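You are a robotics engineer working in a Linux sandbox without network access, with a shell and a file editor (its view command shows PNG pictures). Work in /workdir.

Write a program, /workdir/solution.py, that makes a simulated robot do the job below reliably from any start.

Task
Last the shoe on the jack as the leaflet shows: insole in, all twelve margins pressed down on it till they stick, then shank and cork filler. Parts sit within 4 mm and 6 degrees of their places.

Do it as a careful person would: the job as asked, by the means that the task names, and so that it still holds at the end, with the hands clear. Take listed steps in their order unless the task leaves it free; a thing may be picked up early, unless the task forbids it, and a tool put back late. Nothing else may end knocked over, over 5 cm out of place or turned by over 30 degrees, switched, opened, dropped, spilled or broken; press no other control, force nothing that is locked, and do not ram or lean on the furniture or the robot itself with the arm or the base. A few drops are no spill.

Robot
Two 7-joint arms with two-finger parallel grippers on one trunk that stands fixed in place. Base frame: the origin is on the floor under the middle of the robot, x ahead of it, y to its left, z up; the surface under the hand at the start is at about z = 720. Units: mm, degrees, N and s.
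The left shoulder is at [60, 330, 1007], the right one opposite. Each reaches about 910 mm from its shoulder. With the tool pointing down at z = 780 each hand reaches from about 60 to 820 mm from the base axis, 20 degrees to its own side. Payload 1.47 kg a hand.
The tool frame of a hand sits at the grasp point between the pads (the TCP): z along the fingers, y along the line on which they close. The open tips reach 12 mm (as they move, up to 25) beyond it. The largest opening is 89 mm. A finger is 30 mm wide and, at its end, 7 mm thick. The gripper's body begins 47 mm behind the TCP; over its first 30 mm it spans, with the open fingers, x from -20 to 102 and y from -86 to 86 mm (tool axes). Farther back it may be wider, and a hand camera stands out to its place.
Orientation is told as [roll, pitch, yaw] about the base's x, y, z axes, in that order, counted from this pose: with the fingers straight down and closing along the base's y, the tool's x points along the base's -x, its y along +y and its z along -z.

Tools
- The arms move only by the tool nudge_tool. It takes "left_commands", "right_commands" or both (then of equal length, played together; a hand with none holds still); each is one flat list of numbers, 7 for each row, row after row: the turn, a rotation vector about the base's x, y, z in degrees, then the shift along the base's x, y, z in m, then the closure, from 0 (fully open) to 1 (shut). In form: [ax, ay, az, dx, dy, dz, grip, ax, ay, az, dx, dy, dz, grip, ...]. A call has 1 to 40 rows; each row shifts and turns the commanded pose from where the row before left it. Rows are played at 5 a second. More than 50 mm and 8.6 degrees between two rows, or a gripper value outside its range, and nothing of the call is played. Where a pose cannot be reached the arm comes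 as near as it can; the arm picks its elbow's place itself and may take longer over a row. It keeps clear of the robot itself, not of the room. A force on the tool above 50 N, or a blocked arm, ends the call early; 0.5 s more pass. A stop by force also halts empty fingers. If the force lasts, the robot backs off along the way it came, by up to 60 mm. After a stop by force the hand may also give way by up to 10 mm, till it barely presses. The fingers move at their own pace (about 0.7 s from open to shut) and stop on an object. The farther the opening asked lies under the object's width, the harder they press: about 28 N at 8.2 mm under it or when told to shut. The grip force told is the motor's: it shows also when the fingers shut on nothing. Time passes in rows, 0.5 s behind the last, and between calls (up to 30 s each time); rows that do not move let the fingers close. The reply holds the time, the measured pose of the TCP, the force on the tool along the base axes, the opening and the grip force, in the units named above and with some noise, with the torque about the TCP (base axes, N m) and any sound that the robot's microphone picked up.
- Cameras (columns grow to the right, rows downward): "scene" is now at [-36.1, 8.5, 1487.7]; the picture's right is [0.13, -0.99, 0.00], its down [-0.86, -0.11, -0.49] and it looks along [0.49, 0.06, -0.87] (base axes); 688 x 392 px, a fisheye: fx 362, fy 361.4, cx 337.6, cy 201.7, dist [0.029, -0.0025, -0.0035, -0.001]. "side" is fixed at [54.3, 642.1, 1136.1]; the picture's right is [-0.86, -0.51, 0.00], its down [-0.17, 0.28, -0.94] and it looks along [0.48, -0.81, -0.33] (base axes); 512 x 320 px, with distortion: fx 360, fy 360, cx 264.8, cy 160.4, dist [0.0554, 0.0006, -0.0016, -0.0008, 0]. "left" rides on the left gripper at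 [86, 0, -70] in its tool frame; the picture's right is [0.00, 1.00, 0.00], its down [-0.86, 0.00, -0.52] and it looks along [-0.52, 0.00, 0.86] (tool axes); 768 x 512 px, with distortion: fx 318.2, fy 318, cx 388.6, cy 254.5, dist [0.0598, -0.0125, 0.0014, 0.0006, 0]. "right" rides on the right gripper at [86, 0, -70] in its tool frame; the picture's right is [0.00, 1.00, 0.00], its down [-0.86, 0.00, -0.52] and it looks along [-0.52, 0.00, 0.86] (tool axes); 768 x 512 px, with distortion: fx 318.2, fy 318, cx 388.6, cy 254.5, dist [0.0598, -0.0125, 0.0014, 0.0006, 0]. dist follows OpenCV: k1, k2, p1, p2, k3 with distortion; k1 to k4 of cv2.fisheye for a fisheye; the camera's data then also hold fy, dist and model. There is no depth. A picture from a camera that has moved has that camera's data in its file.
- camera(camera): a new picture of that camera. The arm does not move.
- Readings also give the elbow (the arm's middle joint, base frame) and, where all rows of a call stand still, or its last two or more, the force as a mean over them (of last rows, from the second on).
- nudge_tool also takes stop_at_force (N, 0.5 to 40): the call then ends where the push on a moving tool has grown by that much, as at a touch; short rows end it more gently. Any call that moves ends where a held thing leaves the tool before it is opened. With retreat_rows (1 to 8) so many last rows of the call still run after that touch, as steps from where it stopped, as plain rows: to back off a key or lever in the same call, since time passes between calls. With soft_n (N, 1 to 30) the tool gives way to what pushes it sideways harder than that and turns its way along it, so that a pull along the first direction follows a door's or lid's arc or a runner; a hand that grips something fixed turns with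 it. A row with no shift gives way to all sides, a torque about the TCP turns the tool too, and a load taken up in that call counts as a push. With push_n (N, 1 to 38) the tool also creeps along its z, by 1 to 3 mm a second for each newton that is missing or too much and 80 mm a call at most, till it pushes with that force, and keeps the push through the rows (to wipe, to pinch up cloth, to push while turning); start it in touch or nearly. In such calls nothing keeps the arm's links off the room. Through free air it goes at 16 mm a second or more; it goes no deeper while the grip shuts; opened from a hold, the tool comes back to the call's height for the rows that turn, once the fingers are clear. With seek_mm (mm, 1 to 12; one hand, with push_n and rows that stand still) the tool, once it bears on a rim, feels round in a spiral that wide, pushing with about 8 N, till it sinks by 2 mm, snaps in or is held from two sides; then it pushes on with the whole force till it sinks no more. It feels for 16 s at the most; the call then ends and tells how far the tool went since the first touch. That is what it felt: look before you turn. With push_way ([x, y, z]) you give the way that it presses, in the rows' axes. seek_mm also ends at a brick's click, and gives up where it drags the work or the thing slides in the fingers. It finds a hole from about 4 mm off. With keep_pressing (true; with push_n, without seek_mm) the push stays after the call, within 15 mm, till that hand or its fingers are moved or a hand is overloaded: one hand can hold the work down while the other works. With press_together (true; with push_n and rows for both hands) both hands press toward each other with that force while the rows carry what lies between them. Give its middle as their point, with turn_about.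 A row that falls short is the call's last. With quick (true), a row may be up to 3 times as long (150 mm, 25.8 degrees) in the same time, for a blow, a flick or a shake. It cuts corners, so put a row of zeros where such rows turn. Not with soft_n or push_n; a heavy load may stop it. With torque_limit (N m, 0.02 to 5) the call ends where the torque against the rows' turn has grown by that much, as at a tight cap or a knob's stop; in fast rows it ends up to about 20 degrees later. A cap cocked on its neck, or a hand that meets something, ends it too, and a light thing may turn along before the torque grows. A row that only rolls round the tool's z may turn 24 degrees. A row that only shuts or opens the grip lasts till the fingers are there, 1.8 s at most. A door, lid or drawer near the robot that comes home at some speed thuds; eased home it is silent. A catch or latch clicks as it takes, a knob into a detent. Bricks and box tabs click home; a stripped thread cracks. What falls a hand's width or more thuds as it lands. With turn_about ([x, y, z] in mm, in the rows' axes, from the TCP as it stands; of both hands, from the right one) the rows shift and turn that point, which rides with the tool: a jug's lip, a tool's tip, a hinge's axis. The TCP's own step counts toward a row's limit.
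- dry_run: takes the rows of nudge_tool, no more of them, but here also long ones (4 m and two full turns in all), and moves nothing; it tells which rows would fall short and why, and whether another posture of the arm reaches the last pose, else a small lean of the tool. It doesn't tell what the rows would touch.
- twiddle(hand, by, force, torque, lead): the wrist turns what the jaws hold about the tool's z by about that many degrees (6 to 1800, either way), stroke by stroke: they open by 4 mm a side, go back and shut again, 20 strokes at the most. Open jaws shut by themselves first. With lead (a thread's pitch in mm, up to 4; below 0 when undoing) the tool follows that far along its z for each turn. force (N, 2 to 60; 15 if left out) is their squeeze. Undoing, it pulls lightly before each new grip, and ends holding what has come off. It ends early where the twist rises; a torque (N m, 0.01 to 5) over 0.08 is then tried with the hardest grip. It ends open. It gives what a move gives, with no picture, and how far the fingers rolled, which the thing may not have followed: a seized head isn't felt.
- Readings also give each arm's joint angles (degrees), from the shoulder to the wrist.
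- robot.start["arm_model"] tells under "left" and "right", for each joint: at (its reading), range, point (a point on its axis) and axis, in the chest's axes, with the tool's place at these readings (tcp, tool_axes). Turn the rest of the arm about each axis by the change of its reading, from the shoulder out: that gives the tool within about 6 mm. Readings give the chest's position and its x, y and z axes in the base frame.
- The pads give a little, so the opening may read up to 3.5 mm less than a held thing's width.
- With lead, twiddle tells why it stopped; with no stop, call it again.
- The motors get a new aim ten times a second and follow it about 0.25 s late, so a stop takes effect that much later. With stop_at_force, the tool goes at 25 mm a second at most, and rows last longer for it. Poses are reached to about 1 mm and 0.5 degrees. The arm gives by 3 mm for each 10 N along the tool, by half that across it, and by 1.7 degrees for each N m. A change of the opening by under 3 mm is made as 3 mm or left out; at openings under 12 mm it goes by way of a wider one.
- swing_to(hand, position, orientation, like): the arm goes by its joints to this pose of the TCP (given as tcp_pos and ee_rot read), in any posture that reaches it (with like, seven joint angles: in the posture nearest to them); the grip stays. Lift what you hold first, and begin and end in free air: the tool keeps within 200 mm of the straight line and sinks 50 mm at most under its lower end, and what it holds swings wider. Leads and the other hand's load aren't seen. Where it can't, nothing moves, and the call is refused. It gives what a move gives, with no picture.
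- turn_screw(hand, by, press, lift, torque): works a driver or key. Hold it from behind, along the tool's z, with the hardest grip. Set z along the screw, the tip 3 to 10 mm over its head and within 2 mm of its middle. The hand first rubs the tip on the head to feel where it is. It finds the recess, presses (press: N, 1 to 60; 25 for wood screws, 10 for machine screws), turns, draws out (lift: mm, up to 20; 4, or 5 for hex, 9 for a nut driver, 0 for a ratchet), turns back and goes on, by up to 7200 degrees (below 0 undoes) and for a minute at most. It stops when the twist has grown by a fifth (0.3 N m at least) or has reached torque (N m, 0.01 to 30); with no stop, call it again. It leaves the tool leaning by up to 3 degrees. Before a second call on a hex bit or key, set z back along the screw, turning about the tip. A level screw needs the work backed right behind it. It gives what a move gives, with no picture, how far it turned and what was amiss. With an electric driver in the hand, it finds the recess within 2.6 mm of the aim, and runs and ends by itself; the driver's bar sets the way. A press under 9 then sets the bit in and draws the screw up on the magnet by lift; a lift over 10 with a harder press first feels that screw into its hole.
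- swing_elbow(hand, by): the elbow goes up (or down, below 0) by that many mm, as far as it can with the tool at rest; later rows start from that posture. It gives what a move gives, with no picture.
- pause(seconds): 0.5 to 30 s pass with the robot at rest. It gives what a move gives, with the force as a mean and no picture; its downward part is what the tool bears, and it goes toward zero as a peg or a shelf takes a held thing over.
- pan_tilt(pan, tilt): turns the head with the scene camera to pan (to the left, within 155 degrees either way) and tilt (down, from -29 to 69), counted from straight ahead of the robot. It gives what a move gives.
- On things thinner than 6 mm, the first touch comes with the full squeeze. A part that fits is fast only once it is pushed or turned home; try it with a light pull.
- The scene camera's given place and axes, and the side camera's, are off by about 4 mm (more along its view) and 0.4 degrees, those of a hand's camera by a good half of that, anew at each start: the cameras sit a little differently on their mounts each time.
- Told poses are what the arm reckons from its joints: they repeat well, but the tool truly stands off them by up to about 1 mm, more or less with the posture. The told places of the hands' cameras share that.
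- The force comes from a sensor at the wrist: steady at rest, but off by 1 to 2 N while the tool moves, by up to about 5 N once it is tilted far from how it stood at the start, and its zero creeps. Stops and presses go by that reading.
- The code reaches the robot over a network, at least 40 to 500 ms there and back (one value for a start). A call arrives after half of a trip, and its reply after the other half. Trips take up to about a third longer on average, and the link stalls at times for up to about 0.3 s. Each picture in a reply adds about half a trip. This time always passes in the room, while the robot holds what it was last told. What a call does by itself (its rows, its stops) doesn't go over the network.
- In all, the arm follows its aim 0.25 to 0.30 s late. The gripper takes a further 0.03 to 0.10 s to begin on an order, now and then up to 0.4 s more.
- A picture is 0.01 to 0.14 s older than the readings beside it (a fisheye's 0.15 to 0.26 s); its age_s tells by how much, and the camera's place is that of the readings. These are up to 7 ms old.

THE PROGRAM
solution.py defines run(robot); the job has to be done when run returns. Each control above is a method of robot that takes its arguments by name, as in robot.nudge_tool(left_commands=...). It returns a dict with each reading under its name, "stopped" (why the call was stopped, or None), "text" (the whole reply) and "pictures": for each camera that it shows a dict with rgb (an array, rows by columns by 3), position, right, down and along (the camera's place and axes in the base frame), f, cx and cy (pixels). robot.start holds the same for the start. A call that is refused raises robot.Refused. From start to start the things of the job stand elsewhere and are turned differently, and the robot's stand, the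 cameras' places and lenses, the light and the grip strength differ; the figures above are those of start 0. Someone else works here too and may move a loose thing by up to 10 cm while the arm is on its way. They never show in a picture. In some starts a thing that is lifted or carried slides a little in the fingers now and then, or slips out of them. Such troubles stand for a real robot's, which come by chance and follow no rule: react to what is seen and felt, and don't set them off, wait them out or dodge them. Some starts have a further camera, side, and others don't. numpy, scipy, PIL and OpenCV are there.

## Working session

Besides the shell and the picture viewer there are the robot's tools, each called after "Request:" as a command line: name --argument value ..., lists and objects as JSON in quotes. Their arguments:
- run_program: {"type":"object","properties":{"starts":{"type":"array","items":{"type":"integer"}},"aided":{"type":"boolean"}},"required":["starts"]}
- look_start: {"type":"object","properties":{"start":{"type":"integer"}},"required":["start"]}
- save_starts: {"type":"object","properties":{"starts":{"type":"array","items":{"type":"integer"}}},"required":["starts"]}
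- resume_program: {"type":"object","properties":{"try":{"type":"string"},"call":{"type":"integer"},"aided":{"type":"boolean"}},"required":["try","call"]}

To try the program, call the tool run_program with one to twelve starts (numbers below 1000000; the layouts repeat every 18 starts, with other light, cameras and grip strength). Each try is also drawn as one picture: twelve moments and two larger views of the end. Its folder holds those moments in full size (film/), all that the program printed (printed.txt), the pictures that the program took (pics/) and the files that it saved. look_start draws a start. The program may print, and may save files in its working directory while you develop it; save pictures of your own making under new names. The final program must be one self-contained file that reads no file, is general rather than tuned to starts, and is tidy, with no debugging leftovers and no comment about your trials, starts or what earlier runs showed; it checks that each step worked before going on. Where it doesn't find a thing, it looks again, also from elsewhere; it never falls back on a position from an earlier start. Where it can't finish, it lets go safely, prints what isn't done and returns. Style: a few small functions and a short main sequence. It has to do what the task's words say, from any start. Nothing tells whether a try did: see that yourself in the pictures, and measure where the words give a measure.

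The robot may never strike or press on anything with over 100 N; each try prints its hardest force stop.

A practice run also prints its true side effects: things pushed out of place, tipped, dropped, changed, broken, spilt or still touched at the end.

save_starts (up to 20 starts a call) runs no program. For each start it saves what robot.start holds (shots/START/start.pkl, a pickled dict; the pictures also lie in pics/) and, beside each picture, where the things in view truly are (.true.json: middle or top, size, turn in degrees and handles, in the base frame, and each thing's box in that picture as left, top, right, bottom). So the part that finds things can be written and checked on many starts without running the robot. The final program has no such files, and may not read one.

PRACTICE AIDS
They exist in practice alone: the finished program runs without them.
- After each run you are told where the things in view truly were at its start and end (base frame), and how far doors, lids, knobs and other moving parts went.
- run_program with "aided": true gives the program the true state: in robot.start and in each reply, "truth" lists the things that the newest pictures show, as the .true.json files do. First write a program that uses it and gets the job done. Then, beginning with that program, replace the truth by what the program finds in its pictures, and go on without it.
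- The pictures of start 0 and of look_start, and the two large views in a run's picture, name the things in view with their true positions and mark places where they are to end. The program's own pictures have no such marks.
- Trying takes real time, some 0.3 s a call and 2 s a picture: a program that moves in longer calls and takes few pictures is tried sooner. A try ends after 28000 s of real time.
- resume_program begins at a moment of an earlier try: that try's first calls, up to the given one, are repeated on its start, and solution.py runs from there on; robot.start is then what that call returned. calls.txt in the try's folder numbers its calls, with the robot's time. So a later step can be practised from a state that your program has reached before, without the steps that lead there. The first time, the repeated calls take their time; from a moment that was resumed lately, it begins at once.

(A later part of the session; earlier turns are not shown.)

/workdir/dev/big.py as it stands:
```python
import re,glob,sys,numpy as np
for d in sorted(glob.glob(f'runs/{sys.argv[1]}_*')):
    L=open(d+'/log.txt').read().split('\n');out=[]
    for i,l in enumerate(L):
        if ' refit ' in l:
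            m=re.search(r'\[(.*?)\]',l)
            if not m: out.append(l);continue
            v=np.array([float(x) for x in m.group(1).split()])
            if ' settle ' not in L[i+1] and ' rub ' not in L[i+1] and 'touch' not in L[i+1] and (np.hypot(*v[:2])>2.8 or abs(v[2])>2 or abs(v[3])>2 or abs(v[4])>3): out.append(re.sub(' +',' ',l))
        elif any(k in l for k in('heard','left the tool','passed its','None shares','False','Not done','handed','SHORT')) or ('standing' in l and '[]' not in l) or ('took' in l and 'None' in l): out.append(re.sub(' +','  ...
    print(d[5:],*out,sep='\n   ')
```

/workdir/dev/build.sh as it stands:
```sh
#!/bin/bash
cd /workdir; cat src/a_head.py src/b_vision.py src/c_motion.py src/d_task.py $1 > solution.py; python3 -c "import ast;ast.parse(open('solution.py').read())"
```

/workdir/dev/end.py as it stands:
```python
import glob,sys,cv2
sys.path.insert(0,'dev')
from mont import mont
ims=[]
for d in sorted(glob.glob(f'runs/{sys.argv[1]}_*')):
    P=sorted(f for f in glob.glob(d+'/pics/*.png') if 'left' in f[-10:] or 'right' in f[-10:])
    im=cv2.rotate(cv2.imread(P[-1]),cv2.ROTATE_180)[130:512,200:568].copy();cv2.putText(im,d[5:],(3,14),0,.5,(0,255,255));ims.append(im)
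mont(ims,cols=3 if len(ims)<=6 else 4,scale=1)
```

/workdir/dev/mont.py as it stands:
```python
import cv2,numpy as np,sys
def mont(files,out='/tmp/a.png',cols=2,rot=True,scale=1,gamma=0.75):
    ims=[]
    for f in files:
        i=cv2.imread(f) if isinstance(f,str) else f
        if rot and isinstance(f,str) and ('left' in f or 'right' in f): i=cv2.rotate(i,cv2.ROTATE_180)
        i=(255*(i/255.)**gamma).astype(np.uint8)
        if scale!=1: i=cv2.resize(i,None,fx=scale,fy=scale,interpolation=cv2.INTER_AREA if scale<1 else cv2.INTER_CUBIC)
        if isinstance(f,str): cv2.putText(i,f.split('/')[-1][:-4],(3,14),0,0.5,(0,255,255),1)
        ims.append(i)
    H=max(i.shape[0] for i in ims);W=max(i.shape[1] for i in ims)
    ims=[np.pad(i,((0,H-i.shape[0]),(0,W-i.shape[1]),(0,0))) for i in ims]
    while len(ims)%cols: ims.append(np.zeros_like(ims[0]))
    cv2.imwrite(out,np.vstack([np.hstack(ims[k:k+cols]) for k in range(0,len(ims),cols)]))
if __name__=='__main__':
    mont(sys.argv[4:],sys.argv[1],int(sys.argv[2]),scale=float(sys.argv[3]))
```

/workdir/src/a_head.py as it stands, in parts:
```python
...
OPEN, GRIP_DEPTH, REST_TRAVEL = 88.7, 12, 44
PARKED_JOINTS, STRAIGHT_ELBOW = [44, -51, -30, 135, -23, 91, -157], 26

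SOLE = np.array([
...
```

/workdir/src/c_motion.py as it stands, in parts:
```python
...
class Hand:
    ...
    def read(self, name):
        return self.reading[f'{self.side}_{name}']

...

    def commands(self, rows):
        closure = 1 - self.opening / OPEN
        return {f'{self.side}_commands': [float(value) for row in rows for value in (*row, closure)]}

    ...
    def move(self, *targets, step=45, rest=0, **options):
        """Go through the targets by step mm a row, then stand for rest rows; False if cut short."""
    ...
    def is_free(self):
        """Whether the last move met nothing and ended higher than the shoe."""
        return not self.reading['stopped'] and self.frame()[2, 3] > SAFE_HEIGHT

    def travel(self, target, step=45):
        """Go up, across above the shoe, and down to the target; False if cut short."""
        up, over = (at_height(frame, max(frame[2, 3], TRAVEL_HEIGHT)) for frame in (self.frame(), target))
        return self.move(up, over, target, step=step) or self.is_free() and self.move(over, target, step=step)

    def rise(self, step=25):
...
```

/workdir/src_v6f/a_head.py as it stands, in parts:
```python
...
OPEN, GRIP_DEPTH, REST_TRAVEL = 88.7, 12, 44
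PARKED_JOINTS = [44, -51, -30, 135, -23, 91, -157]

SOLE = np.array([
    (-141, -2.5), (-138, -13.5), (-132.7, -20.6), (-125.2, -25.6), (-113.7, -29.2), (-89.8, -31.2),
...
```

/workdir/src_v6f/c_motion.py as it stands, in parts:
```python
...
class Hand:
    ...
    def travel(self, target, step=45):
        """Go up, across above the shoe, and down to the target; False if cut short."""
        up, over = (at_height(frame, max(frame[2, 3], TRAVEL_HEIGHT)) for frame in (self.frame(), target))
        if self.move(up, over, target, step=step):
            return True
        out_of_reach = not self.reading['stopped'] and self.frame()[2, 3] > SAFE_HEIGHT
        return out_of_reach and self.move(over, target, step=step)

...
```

Request:
run_program --starts '[70006,70009,70011,70014,70027,70032]' --aided false

```text
start 70006: the program ran to its end; ended at 394 s after 254 calls; force stops 0; side effects: none; picture: runs/052_start70006/film.png
truly, at the start (base frame, mm): riveted insole board middle [496.0, 140.0, 754.0], turned 27.0 degrees; wooden shank middle [529.0, -75.0, 752.0], turned -21.0 degrees; cork filler middle [666.0, -129.0, 752.0], turned -21.0 degrees; jack shoe inner heel corner margin middle [434.0, 56.0, 847.0], turned to 102.0 degrees (shut 0.0, open 102.0); jack shoe inner quarter margin middle [479.0, 60.0, 847.0], turned to 102.0 degrees (shut 0.0, open 102.0); jack shoe heel back margin middle [416.0, 25.0, 847.0], turned to 102.0 degrees (shut 0.0, open 102.0); jack shoe outer heel corner margin middle [434.0, -5.0, 847.0], turned to 102.0 degrees (shut 0.0, open 102.0); jack shoe inner waist margin middle [543.0, 58.0, 848.0], turned to 102.0 degrees (shut 0.0, open 102.0); jack shoe outer quarter margin middle [478.0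, -11.0, 846.0], turned to 102.0 degrees (shut 0.0, open 102.0); jack shoe outer waist margin middle [543.0, -15.0, 847.0], turned to 102.0 degrees (shut 0.0, open 102.0); jack shoe inner ball margin middle [612.0, 72.0, 849.0], turned to 102.0 degrees (shut 0.0, open 102.0); jack shoe outer ball margin middle [614.0, -24.0, 848.0], turned to 102.0 degrees (shut 0.0, open 102.0); insole rest middle [496.0, 141.0, 735.0], turned 27.0 degrees; jack shoe inner toe margin middle [675.0, 64.0, 847.0], turned to 102.0 degrees (shut 0.0, open 102.0); filler rest middle [603.0, -104.0, 735.0], turned -21.0 degrees; jack shoe outer toe margin middle [675.0, -8.0, 847.0], turned to 102.0 degrees (shut 0.0, open 102.0)
truly, at the end (base frame, mm): riveted insole board middle [562.0, 25.0, 838.0], turned -1.0 degrees; wooden shank middle [525.0, 23.0, 839.0], turned -1.0 degrees; cork filler middle [636.0, 25.0, 839.0], turned 1.0 degrees; jack shoe inner heel corner margin middle [441.0, 43.0, 839.0], turned to 0.5 degrees (shut 0.0, open 102.0); jack shoe inner quarter margin middle [478.0, 46.0, 839.0], turned to 0.5 degrees (shut 0.0, open 102.0); jack shoe heel back margin middle [430.0, 25.0, 839.0], turned to 0.5 degrees (shut 0.0, open 102.0); insole rest middle [496.0, 141.0, 735.0], turned 27.0 degrees; jack shoe outer heel corner margin middle [441.0, 7.0, 839.0], turned to 0.5 degrees (shut 0.0, open 102.0); jack shoe inner waist margin middle [544.0, 43.0, 839.0], turned to 0.5 degrees (shut 0.0, open 102.0); jack shoe outer quarter margin middle [479.0, 2.0, 839.0], turned to 0.5 degrees (shut 0.0, open 102.0)
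truly, parts that move: jack shoe inner heel corner margin turns from 0 (shut) to 102 (open) degrees: 102 at the start, -0 to 102 on the way, 0.5 at the end; jack shoe inner quarter margin turns from 0 (shut) to 102 (open) degrees: 102 at the start, -0 to 102.1 on the way, 0.5 at the end; jack shoe heel back margin turns from 0 (shut) to 102 (open) degrees: 102 at the start, -0 to 102 on the way, 0.5 at the end; jack shoe outer heel corner margin turns from 0 (shut) to 102 (open) degrees: 102 at the start, -0 to 102 on the way, 0.5 at the end; jack shoe inner waist margin turns from 0 (shut) to 102 (open) degrees: 102 at the start, -0 to 116 on the way, 0.5 at the end; jack shoe outer quarter margin turns from 0 (shut) to 102 (open) degrees: 102 at the start, -0 to 102 on the way, 0.5 at the end; jack shoe outer waist margin turns from 0 (shut) to 102 (open) degrees: 102 at the start, -0 to 115.5 on the way, 0.5 at the end; jack shoe inner ball margin turns from 0 (shut) to 102 (open) degrees: 102 at the start, -0 to 102 on the way, 0.5 at the end
[] j4 42.1 j7 175.4

start 70009: the program ran to its end; ended at 368 s after 247 calls; force stops 0; side effects: none; picture: runs/052_start70009/film.png
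truly, at the start (base frame, mm): riveted insole board middle [731.0, 107.0, 754.0], turned -30.0 degrees; wooden shank middle [475.0, -101.0, 752.0], turned -16.0 degrees; cork filler middle [616.0, -143.0, 752.0], turned -16.0 degrees; jack shoe outer waist margin middle [585.0, -41.0, 847.0], turned to 102.0 degrees (shut 0.0, open 102.0); jack shoe outer ball margin middle [629.0, -98.0, 848.0], turned to 102.0 degrees (shut 0.0, open 102.0); jack shoe outer quarter margin middle [543.0, 7.0, 846.0], turned to 102.0 degrees (shut 0.0, open 102.0); jack shoe outer heel corner margin middle [515.0, 43.0, 847.0], turned to 102.0 degrees (shut 0.0, open 102.0); jack shoe outer toe margin middle [684.0, -130.0, 847.0], turned to 102.0 degrees (shut 0.0, open 102.0); filler rest middle [552.0, -124.0, 735.0], turned -16.0 degrees; jack shoe heel back margin middle [524.0, 77.0, 847.0], turned to 102.0 degrees (shut 0.0, open 102.0); jack shoe inner waist margin middle [637.0, 10.0, 848.0], turned to 102.0 degrees (shut 0.0, open 102.0); jack shoe inner quarter margin middle [593.0, 57.0, 847.0], turned to 102.0 degrees (shut 0.0, open 102.0); jack shoe inner heel corner margin middle [558.0, 86.0, 847.0], turned to 102.0 degrees (shut 0.0, open 102.0); jack shoe inner ball margin middle [696.0, -29.0, 849.0], turned to 102.0 degrees (shut 0.0, open 102.0); jack shoe toe tip margin middle [732.0, -128.0, 846.0], turned to 102.0 degrees (shut 0.0, open 102.0); jack shoe inner toe margin middle [735.0, -79.0, 847.0], turned to 102.0 degrees (shut 0.0, open 102.0)
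truly, at the end (base frame, mm): riveted insole board middle [626.0, -27.0, 838.0], turned -45.0 degrees; wooden shank middle [599.0, -2.0, 839.0], turned -45.0 degrees; cork filler middle [679.0, -78.0, 839.0], turned -45.0 degrees; jack shoe heel back margin middle [534.0, 67.0, 839.0], turned to 0.5 degrees (shut 0.0, open 102.0); jack shoe inner heel corner margin middle [554.0, 72.0, 839.0], turned to 0.5 degrees (shut 0.0, open 102.0); jack shoe outer heel corner margin middle [528.0, 46.0, 839.0], turned to 0.5 degrees (shut 0.0, open 102.0); filler rest middle [537.0, -141.0, 735.0], turned -17.0 degrees
truly, parts that move: jack shoe outer waist margin turns from 0 (shut) to 102 (open) degrees: 102 at the start, -0 to 102 on the way, 0.5 at the end; jack shoe outer ball margin turns from 0 (shut) to 102 (open) degrees: 102 at the start, -0 to 102 on the way, 0.5 at the end; jack shoe outer quarter margin turns from 0 (shut) to 102 (open) degrees: 102 at the start, -0 to 102 on the way, 0.5 at the end; jack shoe outer heel corner margin turns from 0 (shut) to 102 (open) degrees: 102 at the start, -0 to 103.8 on the way, 0.5 at the end; jack shoe outer toe margin turns from 0 (shut) to 102 (open) degrees: 102 at the start, -0 to 102 on the way, 0.5 at the end; jack shoe heel back margin turns from 0 (shut) to 102 (open) degrees: 102 at the start, -0 to 102 on the way, 0.5 at the end; jack shoe inner waist margin turns from 0 (shut) to 102 (open) degrees: 102 at the start, -0 to 102 on the way, 0.5 at the end; jack shoe inner quarter margin turns from 0 (shut) to 102 (open) degrees: 102 at the start, -0 to 102 on the way, 0.5 at the end
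[] j4 42.9 j7 175.6

start 70011: the program ran to its end; ended at 370 s after 232 calls; force stops 0; side effects: none; picture: runs/052_start70011/film.png
truly, at the start (base frame, mm): riveted insole board middle [591.0, 155.0, 754.0], turned -25.0 degrees; wooden shank middle [511.0, -79.0, 752.0], turned -33.0 degrees; cork filler middle [635.0, -160.0, 752.0], turned -33.0 degrees; jack shoe outer heel corner margin middle [434.0, -5.0, 847.0], turned to 102.0 degrees (shut 0.0, open 102.0); jack shoe outer quarter margin middle [478.0, -11.0, 846.0], turned to 102.0 degrees (shut 0.0, open 102.0); jack shoe outer waist margin middle [543.0, -15.0, 847.0], turned to 102.0 degrees (shut 0.0, open 102.0); jack shoe heel back margin middle [416.0, 25.0, 847.0], turned to 102.0 degrees (shut 0.0, open 102.0); jack shoe inner heel corner margin middle [434.0, 56.0, 847.0], turned to 102.0 degrees (shut 0.0, open 102.0); jack shoe inner quarter margin middle [479.0, 60.0, 847.0], turned to 102.0 degrees (shut 0.0, open 102.0); jack shoe outer ball margin middle [614.0, -24.0, 848.0], turned to 102.0 degrees (shut 0.0, open 102.0); jack shoe inner waist margin middle [543.0, 58.0, 848.0], turned to 102.0 degrees (shut 0.0, open 102.0); filler rest middle [579.0, -123.0, 735.0], turned -33.0 degrees; jack shoe outer toe margin middle [675.0, -8.0, 847.0], turned to 102.0 degrees (shut 0.0, open 102.0); jack shoe inner ball margin middle [612.0, 72.0, 849.0], turned to 102.0 degrees (shut 0.0, open 102.0); jack shoe inner toe margin middle [675.0, 64.0, 847.0], turned to 102.0 degrees (shut 0.0, open 102.0); jack shoe toe tip margin middle [708.0, 28.0, 846.0], turned to 102.0 degrees (shut 0.0, open 102.0)
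truly, at the end (base frame, mm): riveted insole board middle [563.0, 25.0, 838.0], turned -1.0 degrees; wooden shank middle [525.0, 23.0, 839.0], turned -1.0 degrees; cork filler middle [634.0, 25.0, 839.0], turned -1.0 degrees; jack shoe inner heel corner margin middle [441.0, 43.0, 839.0], turned to 0.5 degrees (shut 0.0, open 102.0); jack shoe inner quarter margin middle [478.0, 46.0, 839.0], turned to 0.5 degrees (shut 0.0, open 102.0); jack shoe heel back margin middle [430.0, 25.0, 839.0], turned to 0.5 degrees (shut 0.0, open 102.0); jack shoe outer heel corner margin middle [441.0, 7.0, 839.0], turned to 0.5 degrees (shut 0.0, open 102.0); jack shoe inner waist margin middle [544.0, 43.0, 839.0], turned to 0.6 degrees (shut 0.0, open 102.0); jack shoe outer quarter margin middle [479.0, 2.0, 839.0], turned to 0.5 degrees (shut 0.0, open 102.0)
truly, parts that move: jack shoe outer heel corner margin turns from 0 (shut) to 102 (open) degrees: 102 at the start, -0 to 102 on the way, 0.5 at the end; jack shoe outer quarter margin turns from 0 (shut) to 102 (open) degrees: 102 at the start, -0 to 102 on the way, 0.5 at the end; jack shoe outer waist margin turns from 0 (shut) to 102 (open) degrees: 102 at the start, -0 to 113.1 on the way, 0.5 at the end; jack shoe heel back margin turns from 0 (shut) to 102 (open) degrees: 102 at the start, -0 to 102 on the way, 0.5 at the end; jack shoe inner heel corner margin turns from 0 (shut) to 102 (open) degrees: 102 at the start, -0 to 102 on the way, 0.5 at the end; jack shoe inner quarter margin turns from 0 (shut) to 102 (open) degrees: 102 at the start, -0 to 102.1 on the way, 0.5 at the end; jack shoe outer ball margin turns from 0 (shut) to 102 (open) degrees: 102 at the start, -0 to 102 on the way, 0.5 at the end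; jack shoe inner waist margin turns from 0 (shut) to 102 (open) degrees: 102 at the start, -0 to 116.5 on the way, 0.6 at the end
[] j4 42.4 j7 175.6

start 70014: the program ran to its end; ended at 431 s after 233 calls; force stops 0; side effects: none; picture: runs/052_start70014/film.png
truly, at the start (base frame, mm): riveted insole board middle [586.0, 17.0, 754.0], turned -38.0 degrees; wooden shank middle [361.0, -118.0, 752.0], turned -22.0 degrees; cork filler middle [497.0, -174.0, 752.0], turned -22.0 degrees; jack shoe heel back margin middle [453.0, 6.0, 847.0], turned to 102.0 degrees (shut 0.0, open 102.0); jack shoe outer ball margin middle [559.0, -168.0, 848.0], turned to 102.0 degrees (shut 0.0, open 102.0); jack shoe inner heel corner margin middle [488.0, 15.0, 847.0], turned to 102.0 degrees (shut 0.0, open 102.0); jack shoe outer heel corner margin middle [445.0, -28.0, 847.0], turned to 102.0 degrees (shut 0.0, open 102.0); jack shoe outer waist margin middle [515.0, -111.0, 847.0], turned to 102.0 degrees (shut 0.0, open 102.0); jack shoe outer toe margin middle [613.0, -201.0, 847.0], turned to 102.0 degrees (shut 0.0, open 102.0); jack shoe inner quarter margin middle [522.0, -14.0, 847.0], turned to 102.0 degrees (shut 0.0, open 102.0); jack shoe outer quarter margin middle [472.0, -63.0, 846.0], turned to 102.0 degrees (shut 0.0, open 102.0); jack shoe toe tip margin middle [662.0, -198.0, 846.0], turned to 102.0 degrees (shut 0.0, open 102.0); jack shoe inner waist margin middle [566.0, -61.0, 848.0], turned to 102.0 degrees (shut 0.0, open 102.0); jack shoe inner ball margin middle [625.0, -99.0, 849.0], turned to 102.0 degrees (shut 0.0, open 102.0); jack shoe inner toe margin middle [664.0, -149.0, 847.0], turned to 102.0 degrees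 (shut 0.0, open 102.0); filler rest middle [435.0, -149.0, 735.0], turned -22.0 degrees
truly, at the end (base frame, mm): riveted insole board middle [557.0, -98.0, 838.0], turned -45.0 degrees; wooden shank middle [530.0, -73.0, 839.0], turned -45.0 degrees; cork filler middle [607.0, -148.0, 839.0], turned -46.0 degrees; jack shoe outer ball margin middle [569.0, -158.0, 839.0], turned to 0.5 degrees (shut 0.0, open 102.0); jack shoe outer waist margin middle [525.0, -103.0, 839.0], turned to 0.5 degrees (shut 0.0, open 102.0); filler rest middle [429.0, -155.0, 735.0], turned -21.0 degrees; jack shoe outer toe margin middle [617.0, -189.0, 839.0], turned to 0.5 degrees (shut 0.0, open 102.0); jack shoe outer quarter margin middle [481.0, -55.0, 839.0], turned to 0.6 degrees (shut 0.0, open 102.0); jack shoe outer heel corner margin middle [458.0, -24.0, 839.0], turned to 0.6 degrees (shut 0.0, open 102.0); jack shoe inner waist margin middle [557.0, -72.0, 839.0], turned to 0.5 degrees (shut 0.0, open 102.0); jack shoe toe tip margin middle [653.0, -189.0, 839.0], turned to 0.5 degrees (shut 0.0, open 102.0); jack shoe heel back margin middle [463.0, -4.0, 839.0], turned to 0.5 degrees (shut 0.0, open 102.0); jack shoe inner ball margin middle [617.0, -112.0, 839.0], turned to 0.5 degrees (shut 0.0, open 102.0); jack shoe inner quarter margin middle [512.0, -22.0, 839.0], turned to 0.5 degrees (shut 0.0, open 102.0); jack shoe inner toe margin middle [652.0, -155.0, 839.0], turned to 0.5 degrees (shut 0.0, open 102.0); jack shoe inner heel corner margin middle [483.0, 2.0, 839.0], turned to 0.5 degrees (shut 0.0, open 102.0)
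truly, parts that move: jack shoe heel back margin turns from 0 (shut) to 102 (open) degrees: 102 at the start, -0 to 102 on the way, 0.5 at the end; jack shoe outer ball margin turns from 0 (shut) to 102 (open) degrees: 102 at the start, -0 to 102 on the way, 0.5 at the end; jack shoe inner heel corner margin turns from 0 (shut) to 102 (open) degrees: 102 at the start, -0 to 102 on the way, 0.5 at the end; jack shoe outer heel corner margin turns from 0 (shut) to 102 (open) degrees: 102 at the start, -0 to 103.7 on the way, 0.6 at the end; jack shoe outer waist margin turns from 0 (shut) to 102 (open) degrees: 102 at the start, -0 to 102 on the way, 0.5 at the end; jack shoe outer toe margin turns from 0 (shut) to 102 (open) degrees: 102 at the start, -0 to 102 on the way, 0.5 at the end; jack shoe inner quarter margin turns from 0 (shut) to 102 (open) degrees: 102 at the start, -0 to 102 on the way, 0.5 at the end; jack shoe outer quarter margin turns from 0 (shut) to 102 (open) degrees: 102 at the start, -0 to 102 on the way, 0.6 at the end
[] j4 38.5 j7 175.4

start 70027: the program ran to its end; ended at 406 s after 250 calls; force stops 0; side effects: none; picture: runs/052_start70027/film.png
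truly, at the start (base frame, mm): riveted insole board middle [731.0, 107.0, 754.0], turned -30.0 degrees; wooden shank middle [475.0, -101.0, 752.0], turned -16.0 degrees; cork filler middle [616.0, -143.0, 752.0], turned -16.0 degrees; jack shoe heel back margin middle [524.0, 77.0, 847.0], turned to 102.0 degrees (shut 0.0, open 102.0); jack shoe outer heel corner margin middle [515.0, 43.0, 847.0], turned to 102.0 degrees (shut 0.0, open 102.0); jack shoe inner heel corner margin middle [558.0, 86.0, 847.0], turned to 102.0 degrees (shut 0.0, open 102.0); jack shoe outer quarter margin middle [543.0, 7.0, 846.0], turned to 102.0 degrees (shut 0.0, open 102.0); jack shoe outer ball margin middle [629.0, -98.0, 848.0], turned to 102.0 degrees (shut 0.0, open 102.0); jack shoe outer waist margin middle [585.0, -41.0, 847.0], turned to 102.0 degrees (shut 0.0, open 102.0); jack shoe inner quarter margin middle [593.0, 57.0, 847.0], turned to 102.0 degrees (shut 0.0, open 102.0); jack shoe outer toe margin middle [684.0, -130.0, 847.0], turned to 102.0 degrees (shut 0.0, open 102.0); filler rest middle [552.0, -124.0, 735.0], turned -16.0 degrees; jack shoe inner waist margin middle [637.0, 10.0, 848.0], turned to 102.0 degrees (shut 0.0, open 102.0); jack shoe toe tip margin middle [732.0, -128.0, 846.0], turned to 102.0 degrees (shut 0.0, open 102.0); jack shoe inner ball margin middle [696.0, -29.0, 849.0], turned to 102.0 degrees (shut 0.0, open 102.0); jack shoe inner toe margin middle [735.0, -79.0, 847.0], turned to 102.0 degrees (shut 0.0, open 102.0)
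truly, at the end (base frame, mm): riveted insole board middle [627.0, -26.0, 838.0], turned -45.0 degrees; wooden shank middle [599.0, -1.0, 839.0], turned -45.0 degrees; cork filler middle [678.0, -78.0, 839.0], turned -45.0 degrees; jack shoe heel back margin middle [534.0, 67.0, 839.0], turned to 0.5 degrees (shut 0.0, open 102.0); jack shoe inner heel corner margin middle [554.0, 72.0, 839.0], turned to 0.5 degrees (shut 0.0, open 102.0); jack shoe outer heel corner margin middle [528.0, 46.0, 839.0], turned to 0.6 degrees (shut 0.0, open 102.0); filler rest middle [534.0, -137.0, 735.0], turned -16.0 degrees
truly, parts that move: jack shoe heel back margin turns from 0 (shut) to 102 (open) degrees: 102 at the start, -0 to 102 on the way, 0.5 at the end; jack shoe outer heel corner margin turns from 0 (shut) to 102 (open) degrees: 102 at the start, -0 to 103.5 on the way, 0.6 at the end; jack shoe inner heel corner margin turns from 0 (shut) to 102 (open) degrees: 102 at the start, -0 to 102 on the way, 0.5 at the end; jack shoe outer quarter margin turns from 0 (shut) to 102 (open) degrees: 102 at the start, -0 to 102 on the way, 0.5 at the end; jack shoe outer ball margin turns from 0 (shut) to 102 (open) degrees: 102 at the start, -0 to 102 on the way, 0.5 at the end; jack shoe outer waist margin turns from 0 (shut) to 102 (open) degrees: 102 at the start, -0 to 102 on the way, 0.5 at the end; jack shoe inner quarter margin turns from 0 (shut) to 102 (open) degrees: 102 at the start, -0 to 102 on the way, 0.5 at the end; jack shoe outer toe margin turns from 0 (shut) to 102 (open) degrees: 102 at the start, -0 to 102 on the way, 0.5 at the end
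[] j4 41.0 j7 175.7

start 70032: the program ran to its end; ended at 398 s after 245 calls; force stops 0; side effects: none; picture: runs/052_start70032/film.png
truly, at the start (base frame, mm): riveted insole board middle [586.0, 17.0, 754.0], turned -38.0 degrees; wooden shank middle [361.0, -118.0, 752.0], turned -22.0 degrees; cork filler middle [497.0, -174.0, 752.0], turned -22.0 degrees; jack shoe inner heel corner margin middle [488.0, 15.0, 847.0], turned to 102.0 degrees (shut 0.0, open 102.0); jack shoe heel back margin middle [453.0, 6.0, 847.0], turned to 102.0 degrees (shut 0.0, open 102.0); jack shoe outer heel corner margin middle [445.0, -28.0, 847.0], turned to 102.0 degrees (shut 0.0, open 102.0); jack shoe inner quarter margin middle [522.0, -14.0, 847.0], turned to 102.0 degrees (shut 0.0, open 102.0); jack shoe outer quarter margin middle [472.0, -63.0, 846.0], turned to 102.0 degrees (shut 0.0, open 102.0); jack shoe inner waist margin middle [566.0, -61.0, 848.0], turned to 102.0 degrees (shut 0.0, open 102.0); jack shoe outer waist margin middle [515.0, -111.0, 847.0], turned to 102.0 degrees (shut 0.0, open 102.0); jack shoe outer ball margin middle [559.0, -168.0, 848.0], turned to 102.0 degrees (shut 0.0, open 102.0); jack shoe outer toe margin middle [613.0, -201.0, 847.0], turned to 102.0 degrees (shut 0.0, open 102.0); jack shoe inner ball margin middle [625.0, -99.0, 849.0], turned to 102.0 degrees (shut 0.0, open 102.0); jack shoe toe tip margin middle [662.0, -198.0, 846.0], turned to 102.0 degrees (shut 0.0, open 102.0); insole rest middle [586.0, 18.0, 735.0], turned -38.0 degrees; jack shoe inner toe margin middle [664.0, -149.0, 847.0], turned to 102.0 degrees (shut 0.0, open 102.0)
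truly, at the end (base frame, mm): riveted insole board middle [557.0, -98.0, 838.0], turned -45.0 degrees; wooden shank middle [529.0, -73.0, 839.0], turned -46.0 degrees; cork filler middle [608.0, -150.0, 839.0], turned -45.0 degrees; jack shoe outer ball margin middle [569.0, -158.0, 839.0], turned to 0.5 degrees (shut 0.0, open 102.0); jack shoe outer waist margin middle [525.0, -103.0, 839.0], turned to 0.5 degrees (shut 0.0, open 102.0); filler rest middle [428.0, -158.0, 735.0], turned -22.0 degrees; jack shoe outer toe margin middle [617.0, -189.0, 839.0], turned to 0.5 degrees (shut 0.0, open 102.0); jack shoe outer quarter margin middle [481.0, -55.0, 839.0], turned to 0.5 degrees (shut 0.0, open 102.0); jack shoe outer heel corner margin middle [458.0, -24.0, 839.0], turned to 0.5 degrees (shut 0.0, open 102.0); jack shoe inner waist margin middle [557.0, -72.0, 839.0], turned to 0.5 degrees (shut 0.0, open 102.0); jack shoe toe tip margin middle [653.0, -189.0, 839.0], turned to 0.5 degrees (shut 0.0, open 102.0); jack shoe heel back margin middle [463.0, -4.0, 839.0], turned to 0.5 degrees (shut 0.0, open 102.0); jack shoe inner ball margin middle [617.0, -112.0, 839.0], turned to 0.5 degrees (shut 0.0, open 102.0); jack shoe inner quarter margin middle [512.0, -22.0, 839.0], turned to 0.6 degrees (shut 0.0, open 102.0); jack shoe inner toe margin middle [652.0, -155.0, 839.0], turned to 0.5 degrees (shut 0.0, open 102.0); jack shoe inner heel corner margin middle [483.0, 2.0, 839.0], turned to 0.5 degrees (shut 0.0, open 102.0)
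truly, parts that move: jack shoe inner heel corner margin turns from 0 (shut) to 102 (open) degrees: 102 at the start, -0 to 102.5 on the way, 0.5 at the end; jack shoe heel back margin turns from 0 (shut) to 102 (open) degrees: 102 at the start, -0 to 102 on the way, 0.5 at the end; jack shoe outer heel corner margin turns from 0 (shut) to 102 (open) degrees: 102 at the start, -0 to 103.3 on the way, 0.5 at the end; jack shoe inner quarter margin turns from 0 (shut) to 102 (open) degrees: 102 at the start, -0 to 102 on the way, 0.6 at the end; jack shoe outer quarter margin turns from 0 (shut) to 102 (open) degrees: 102 at the start, -0 to 102 on the way, 0.5 at the end; jack shoe inner waist margin turns from 0 (shut) to 102 (open) degrees: 102 at the start, -0 to 102 on the way, 0.5 at the end; jack shoe outer waist margin turns from 0 (shut) to 102 (open) degrees: 102 at the start, -0 to 102 on the way, 0.5 at the end; jack shoe outer ball margin turns from 0 (shut) to 102 (open) degrees: 102 at the start, -0 to 102 on the way, 0.5 at the end
[] j4 47.2 j7 175.5
```

```bash
cd /workdir; python3 dev/big.py 052 | cut -c1-200; grep -h " plan " runs/052_*/log.txt | sed 's/  */ /g' | cut -c1-110; python3 dev/end.py 052; grep -l SHORT runs/03[3-9]_*/log.txt runs/04*/log.txt 2>/dev/null
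```

```text
052_start70006
   237 refit cork filler [-6.2 -0.3 -0.6 0.2 1.6 0.5]
052_start70009
   57 refit insole [ -0.3 0.6 -10.2 -0. 5.5 -1. ]
   221 refit cork filler [ 1.6 -0.1 -2.3 -0.7 -0.9 3.3]
052_start70011
   111 standing ['inner waist'] {}
052_start70014
   48 refit insole [-0.3 0.7 -8.3 -0.1 5.2 -1.3]
052_start70027
052_start70032
35 plan left -26 0 shift [ 0. 20.] at [-67.1 115.7 27.7] clear -2.1 
49 plan left -26 0 shift [ 0. 10.] at [-66. 126.1 27.2] clear 8.2 
63 plan left -26 0 shift None at [-65.6 131.9 26.8] clear 13.9 
187 plan right 0 0 shift None at [-33.5 -99.9 -21.2] clear 6.9 
224 plan right -7 0 shift None at [ 103.5 -153.3 -20.4] clear 44.8 
49 plan left -110 0 shift None at [-21.4 168.8 14.8] clear 31.6 
168 plan right 0 0 shift None at [ -56. -161.8 28.7] clear 68.5 
204 plan right -7 0 shift [ -0. -25.] at [ 73.4 -92. 29.2] clear -14.6 
218 plan right -7 0 shift None at [ 74.5 -115. 28.8] clear 7.7 
35 plan left -26 0 shift None at [ 27.2 131.1 -24.3] clear 38.7 
166 plan right 0 0 shift None at [ -52.7 -103.5 -32.8] clear 4.3 
202 plan right -7 0 shift None at [ 71.1 -183.1 -32.5] clear 71.7 
38 plan left -110 0 shift None at [-60.9 103.2 6.8] clear 14.1 
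153 plan right 0 0 shift None at [-124.7 -154.5 22.9] clear 62.6 
190 plan right -7 0 shift [ 0. -15.] at [ 11.2 -97.9 23.4] clear -2.0 
204 plan right -7 0 shift None at [ 10.5 -106.2 24.3] clear 6.9 
52 plan left -110 0 shift None at [-23. 167.4 15. ] clear 30.1 
171 plan right 0 0 shift None at [ -54.3 -161.1 29. ] clear 67.7 
207 plan right -7 0 shift [ -5. -25.] at [ 74. -90.2 29.6] clear -16.0 
221 plan right -7 0 shift None at [ 70.8 -112.5 29.7] clear 6.5 
37 plan left -110 0 shift None at [-61.6 101.6 7.2] clear 13.4 
152 plan right 0 0 shift None at [-123.2 -154.1 22.6] clear 62.1 
188 plan right -7 0 shift [ 0. -10.] at [ 12.3 -99.4 24. ] clear -0.2 
202 plan right -7 0 shift [ 0. -10.] at [ 12.3 -102.3 24.6] clear 3.1 
216 plan right -7 0 shift None at [ 14.5 -108.8 23. ] clear 8.4 
runs/033_start10012/log.txt
runs/039_start20002/log.txt
runs/039_start20007/log.txt
runs/041_start40018/log.txt
runs/041_start40026/log.txt
runs/042_start50008/log.txt
runs/042_start50013/log.txt
runs/044_start4/log.txt
runs/047_start9/log.txt
runs/049_start60019/log.txt
```

View /tmp/a.png

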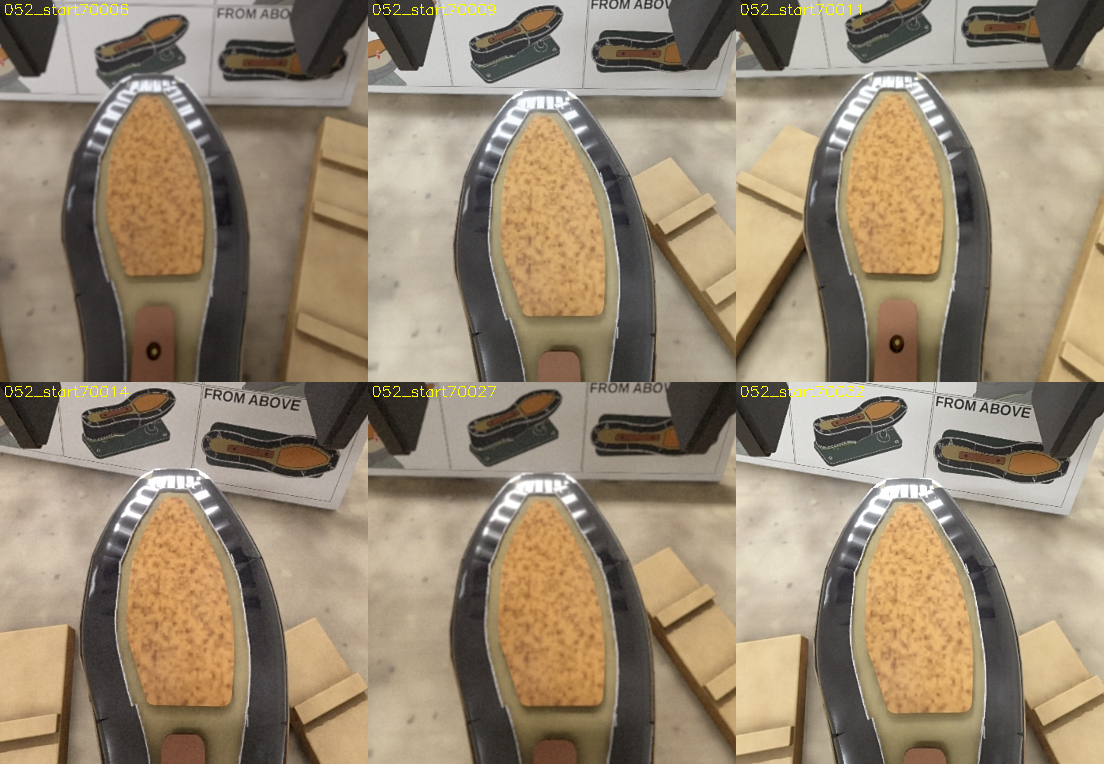

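```bash
cd /workdir && grep -h SHORT runs/03[3-9]_*/log.txt runs/04[0-7]*/log.txt | cut -c1-100; awk '$1>=75 && $1<=125' runs/052_start70011/log.txt | sed 's/  */ /g' | cut -c1-150; ls runs/052_start70011/pics | grep png | tr '\n' ' '; sed -n 76,122p runs/052_start70011/calls.txt | awk '{printf "%s:%s:%s ",$1,$2,substr($4,1,1)}'
```

```text
  225 SHORT ['row 1 (row 1: the arm is stretched; short by 5.0 mm and 0.0 degrees)']
  233 SHORT ['row 2 (row 2: the arm is stretched; short by 5.0 mm and 0.0 degrees)']
  236 SHORT ['row 1 (row 1: the arm is stretched; short by 5.0 mm and 0.0 degrees)']
  219 SHORT ['row 2 (row 2: the arm is stretched; short by 7.0 mm and 1.0 degrees)']
  220 SHORT ['row 1 (row 1: the arm is stretched; short by 5.0 mm and 0.0 degrees)']
  229 SHORT ['row 2 (row 2: the arm is stretched; short by 4.0 mm and 0.0 degrees)']
  230 SHORT ['row 1 (row 1: the arm is stretched; short by 3.0 mm and 0.0 degrees)']
  249 SHORT ['row 1 (row 1: the arm is stretched; short by 6.0 mm and 0.0 degrees)']
  19 SHORT ['row 12 (row 12: the arm is stretched; short by 4.0 mm and 0.0 degrees)']
  247 SHORT ['row 2 (row 2: the arm is stretched; short by 4.0 mm and 0.0 degrees)']
  83 SHORT ['row 4 (row 4: the arm is stretched; short by 4.0 mm and 3.0 degrees)']
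  221 SHORT ['row 1 (row 1: the arm is stretched; short by 6.0 mm and 0.0 degrees)']
  327 SHORT ['row 2 (row 2: the arm is stretched; short by 6.0 mm and 0.0 degrees)']
  328 SHORT ['row 1 (row 1: the arm is stretched; short by 5.0 mm and 1.0 degrees)']
  510 SHORT ['row 1 (row 1: the arm is stretched; short by 4.0 mm and 0.0 degrees)']
86 standing [] {}
 101 t 161.7 right [541.8, 57.5, 874.2] [-0.3, 0.2, 3.8] F [-0.1, -0.1, 0.2] w 0.0 row 12 (right hand): touch 
111 standing ['inner waist'] {}
120 standing [] {}
000_left.png 000_right.png 000_scene.png 000_side.png 006_scene.png 010_right.png 013_right.png 017_right.png 023_left.png 026_left.png 030_left.png 033_scene.png 036_left.png 040_left.png 045_left.png 052_left.png 055_left.png 059_left.png 062_left.png 069_left.png 105_right.png 134_right.png 145_right.png 182_right.png 185_right.png 189_scene.png 192_right.png 195_right.png 200_right.png 205_right.png 207_right.png 211_right.png 213_right.png 225_right.png 228_scene.png 231_right.png 234_right.png 238_right.png 244_right.png 246_right.png 249_right.png 251_right.png 264_right.png 268_scene.png 76:119.9:d 77:122.5:n 78:125.7:n 79:127.5:n 80:130.2:n 81:131.4:n 82:131.5:d 83:131.7:d 84:131.8:d 85:134.3:n 86:134.4:c 87:134.7:d 88:136.8:n 89:140.0:n 90:141.7:n 91:144.3:n 92:145.6:n 93:145.7:d 94:147.2:n 95:150.6:n 96:152.5:n 97:155.2:n 98:156.4:n 99:156.5:d 100:158.8:n 101:161.7:n 102:163.6:n 103:163.7:d 104:165.3:n 105:168.6:n 106:170.3:n 107:172.9:n 108:174.2:n 109:174.3:d 110:175.8:n 111:175.9:c 112:176.2:d 113:178.2:n 114:181.5:n 115:183.3:n 116:186.0:n 117:187.2:n 118:187.4:d 119:188.8:n 120:189.0:c 121:189.3:d 122:192.1:n 
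```

```bash
cd /workdir && python3 - <<'EOF'
def sub(path, old, new):
    s = open(path).read()
    assert s.count(old) == 1, (path, old, s.count(old))
    open(path, 'w').write(s.replace(old, new))
sub('src/c_motion.py', '''        return self.move(up, over, target, step=step) or self.is_free() and self.move(over, target, step=step)
''', '''        if self.move(up, over, target, step=step):
            return True
        return self.is_free() and self.move(over, target, step=step)
''')
sub('src/c_motion.py', "    def commands(self, rows):", "    def commands(self, rows):") 
sub('src/a_head.py', "PARKED_JOINTS, STRAIGHT_ELBOW = [44, -51, -30, 135, -23, 91, -157], 26\n",
    "PARKED_JOINTS = [44, -51, -30, 135, -23, 91, -157]\nSTRAIGHT_ELBOW = 26  # joint 4 reads less than this only at the arm's full stretch\n")
EOF
bash dev/build.sh && sed -n '/^class Hand/,/def calibrate/p' solution.py | sed -n '17,140p'; awk 'length>108 {print FILENAME": "FNR": "length}' solution.py; md5sum solution.py; cp solution.py /tmp/final_v7.py; rm -rf src_v7; cp -r src src_v7
```

```text
    def easy_yaw(self, yaw):
        """The yaw, kept away from the end of the wrist's range."""
        return self.sign * max(self.sign * wrap(yaw), -20)

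    def nearer(self, frame, by):
        """The frame, shifted level toward the shoulder."""
        way = self.shoulder - frame[:2, 3]
        return pose(*by * way / np.linalg.norm(way)) @ frame

    def coordinates(self, frame):
        """Position, yaw, pitch and roll, with the yaw within the range that the wrist can turn."""
        yaw, pitch, roll = angles(frame)
        middle = 105 * self.sign
        return np.r_[frame[:3, 3], middle + wrap(yaw - middle), pitch, roll]

    def rows(self, targets, step, turn):
        rows, here = [], self.frame()
        for target in targets:
            start, end = self.coordinates(here), self.coordinates(target)
            count = max(np.linalg.norm((end - start)[:3]) / step, abs(end - start)[3:].sum() / turn, 1)
            for point in np.linspace(start, end, int(np.ceil(count)) + 1)[1:]:
                there = pose(*point)
                rotation = Rotation.from_matrix(there[:3, :3] @ here[:3, :3].T).as_rotvec(degrees=True)
                rows.append([*rotation, *(there - here)[:3, 3] / 1000])
                here = there
        return rows

    def commands(self, rows):
        closure = 1 - self.opening / OPEN
        return {f'{self.side}_commands': [float(value) for row in rows for value in (*row, closure)]}

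    def reaches(self, *targets):
        """Whether the hand gets through the targets with some reach to spare."""
        rows = self.rows([self.nearer(target, -12) for target in targets], 2000, 100)
        return 'every row is in reach' in self.robot.dry_run(**self.commands(rows))

    def swing(self, target, like):
        """Go by the joints to the target, in the posture nearest to those joint angles."""
        with suppress(self.robot.Refused):
            self.reading = self.robot.swing_to(hand=self.side, position=target[:3, 3].tolist(),
                                               orientation=angles(target)[::-1].tolist(), like=like)

    def move(self, *targets, step=45, rest=0, **options):
        """Go through the targets by step mm a row, then stand for rest rows; False if cut short."""
        rows = self.rows(targets, step, 8) + [[0] * 6] * rest
        for first in range(0, len(rows), 40):
            self.reading = self.robot.nudge_tool(**self.commands(rows[first:first + 40]), **options)
            joints = self.read('joint angles')
            if joints[3] < STRAIGHT_ELBOW:  # rows can't bend an elbow that has gone past straight
                self.swing(raised(self.nearer(self.frame(), 45), 20), [*joints[:3], 70, *joints[4:]])
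                return False
            if self.reading['stopped'] or any('out of reach' in key for key in self.reading):
                return False
        return True

    def is_free(self):
        """Whether the last move met nothing and ended higher than the shoe."""
        return not self.reading['stopped'] and self.frame()[2, 3] > SAFE_HEIGHT

    def travel(self, target, step=45):
        """Go up, across above the shoe, and down to the target; False if cut short."""
        up, over = (at_height(frame, max(frame[2, 3], TRAVEL_HEIGHT)) for frame in (self.frame(), target))
        if self.move(up, over, target, step=step):
            return True
        return self.is_free() and self.move(over, target, step=step)

    def rise(self, step=25):
        self.move(at_height(self.frame(), TRAVEL_HEIGHT), step=step)

    def feel(self, target, step=4, force=4):
        """Go slowly to the target; False if something is touched on the way."""
        return self.move(target, step=step, stop_at_force=force)

    def press(self, force):
        self.move(rest=10, push_n=force, push_way=[0, 0, -1])

    def drag(self, target, force, step):
        """Go to the target while pressing down with that force; stop where something is in the way."""
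        self.move(target, step=step, rest=2, push_n=force, push_way=[0, 0, -1], stop_at_force=14)

    def grip(self, opening):
        self.opening = min(max(opening, 0), OPEN)
        self.move(rest=2)

    def holds(self):
        return 2.5 < self.read('gripper_width') - self.opening < 13

    def let_go(self):
        self.grip(self.opening + 15)
        self.taken_from = None
        self.rise(step=15)

    def put_back(self):
        """Set a held part down where it was taken from."""
        if self.taken_from is not None and self.holds() and self.travel(raised(self.taken_from, 40), 25):
            self.feel(self.taken_from, step=3, force=3)
            self.let_go()

    def park(self):
        """Go to the hand's own side of the bench, the elbow outward; False if it does not get there."""
        home = pose(330, 350 * self.sign, 1060)
        if np.allclose(self.read('joint angles'), PARKED_JOINTS, atol=5):
            return True
        if self.travel(home) or self.travel(home) or self.is_free():
            self.swing(home, PARKED_JOINTS)
        return distance(self.frame(), home) < 30

    def view(self):
        picture = self.robot.camera(camera=self.side)['pictures'][self.side]
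        return View(picture, self.mount, self.table_colour)

    def look_from(self, spot, height, yaw=0):
        """A view with the TCP at that height and the camera as near above the spot as it gets."""
        wanted = pose(*spot[:2], height, self.easy_yaw(yaw)) @ pose(x=86)
        frames = [self.nearer(wanted, by) for by in range(0, 200, 20)]
        self.opening = OPEN
        self.travel(next(filter(self.reaches, frames), wanted))
        return self.view()

    def calibrate(self, shoe):
c3b2265043c8189343944480bab18439  solution.py
```

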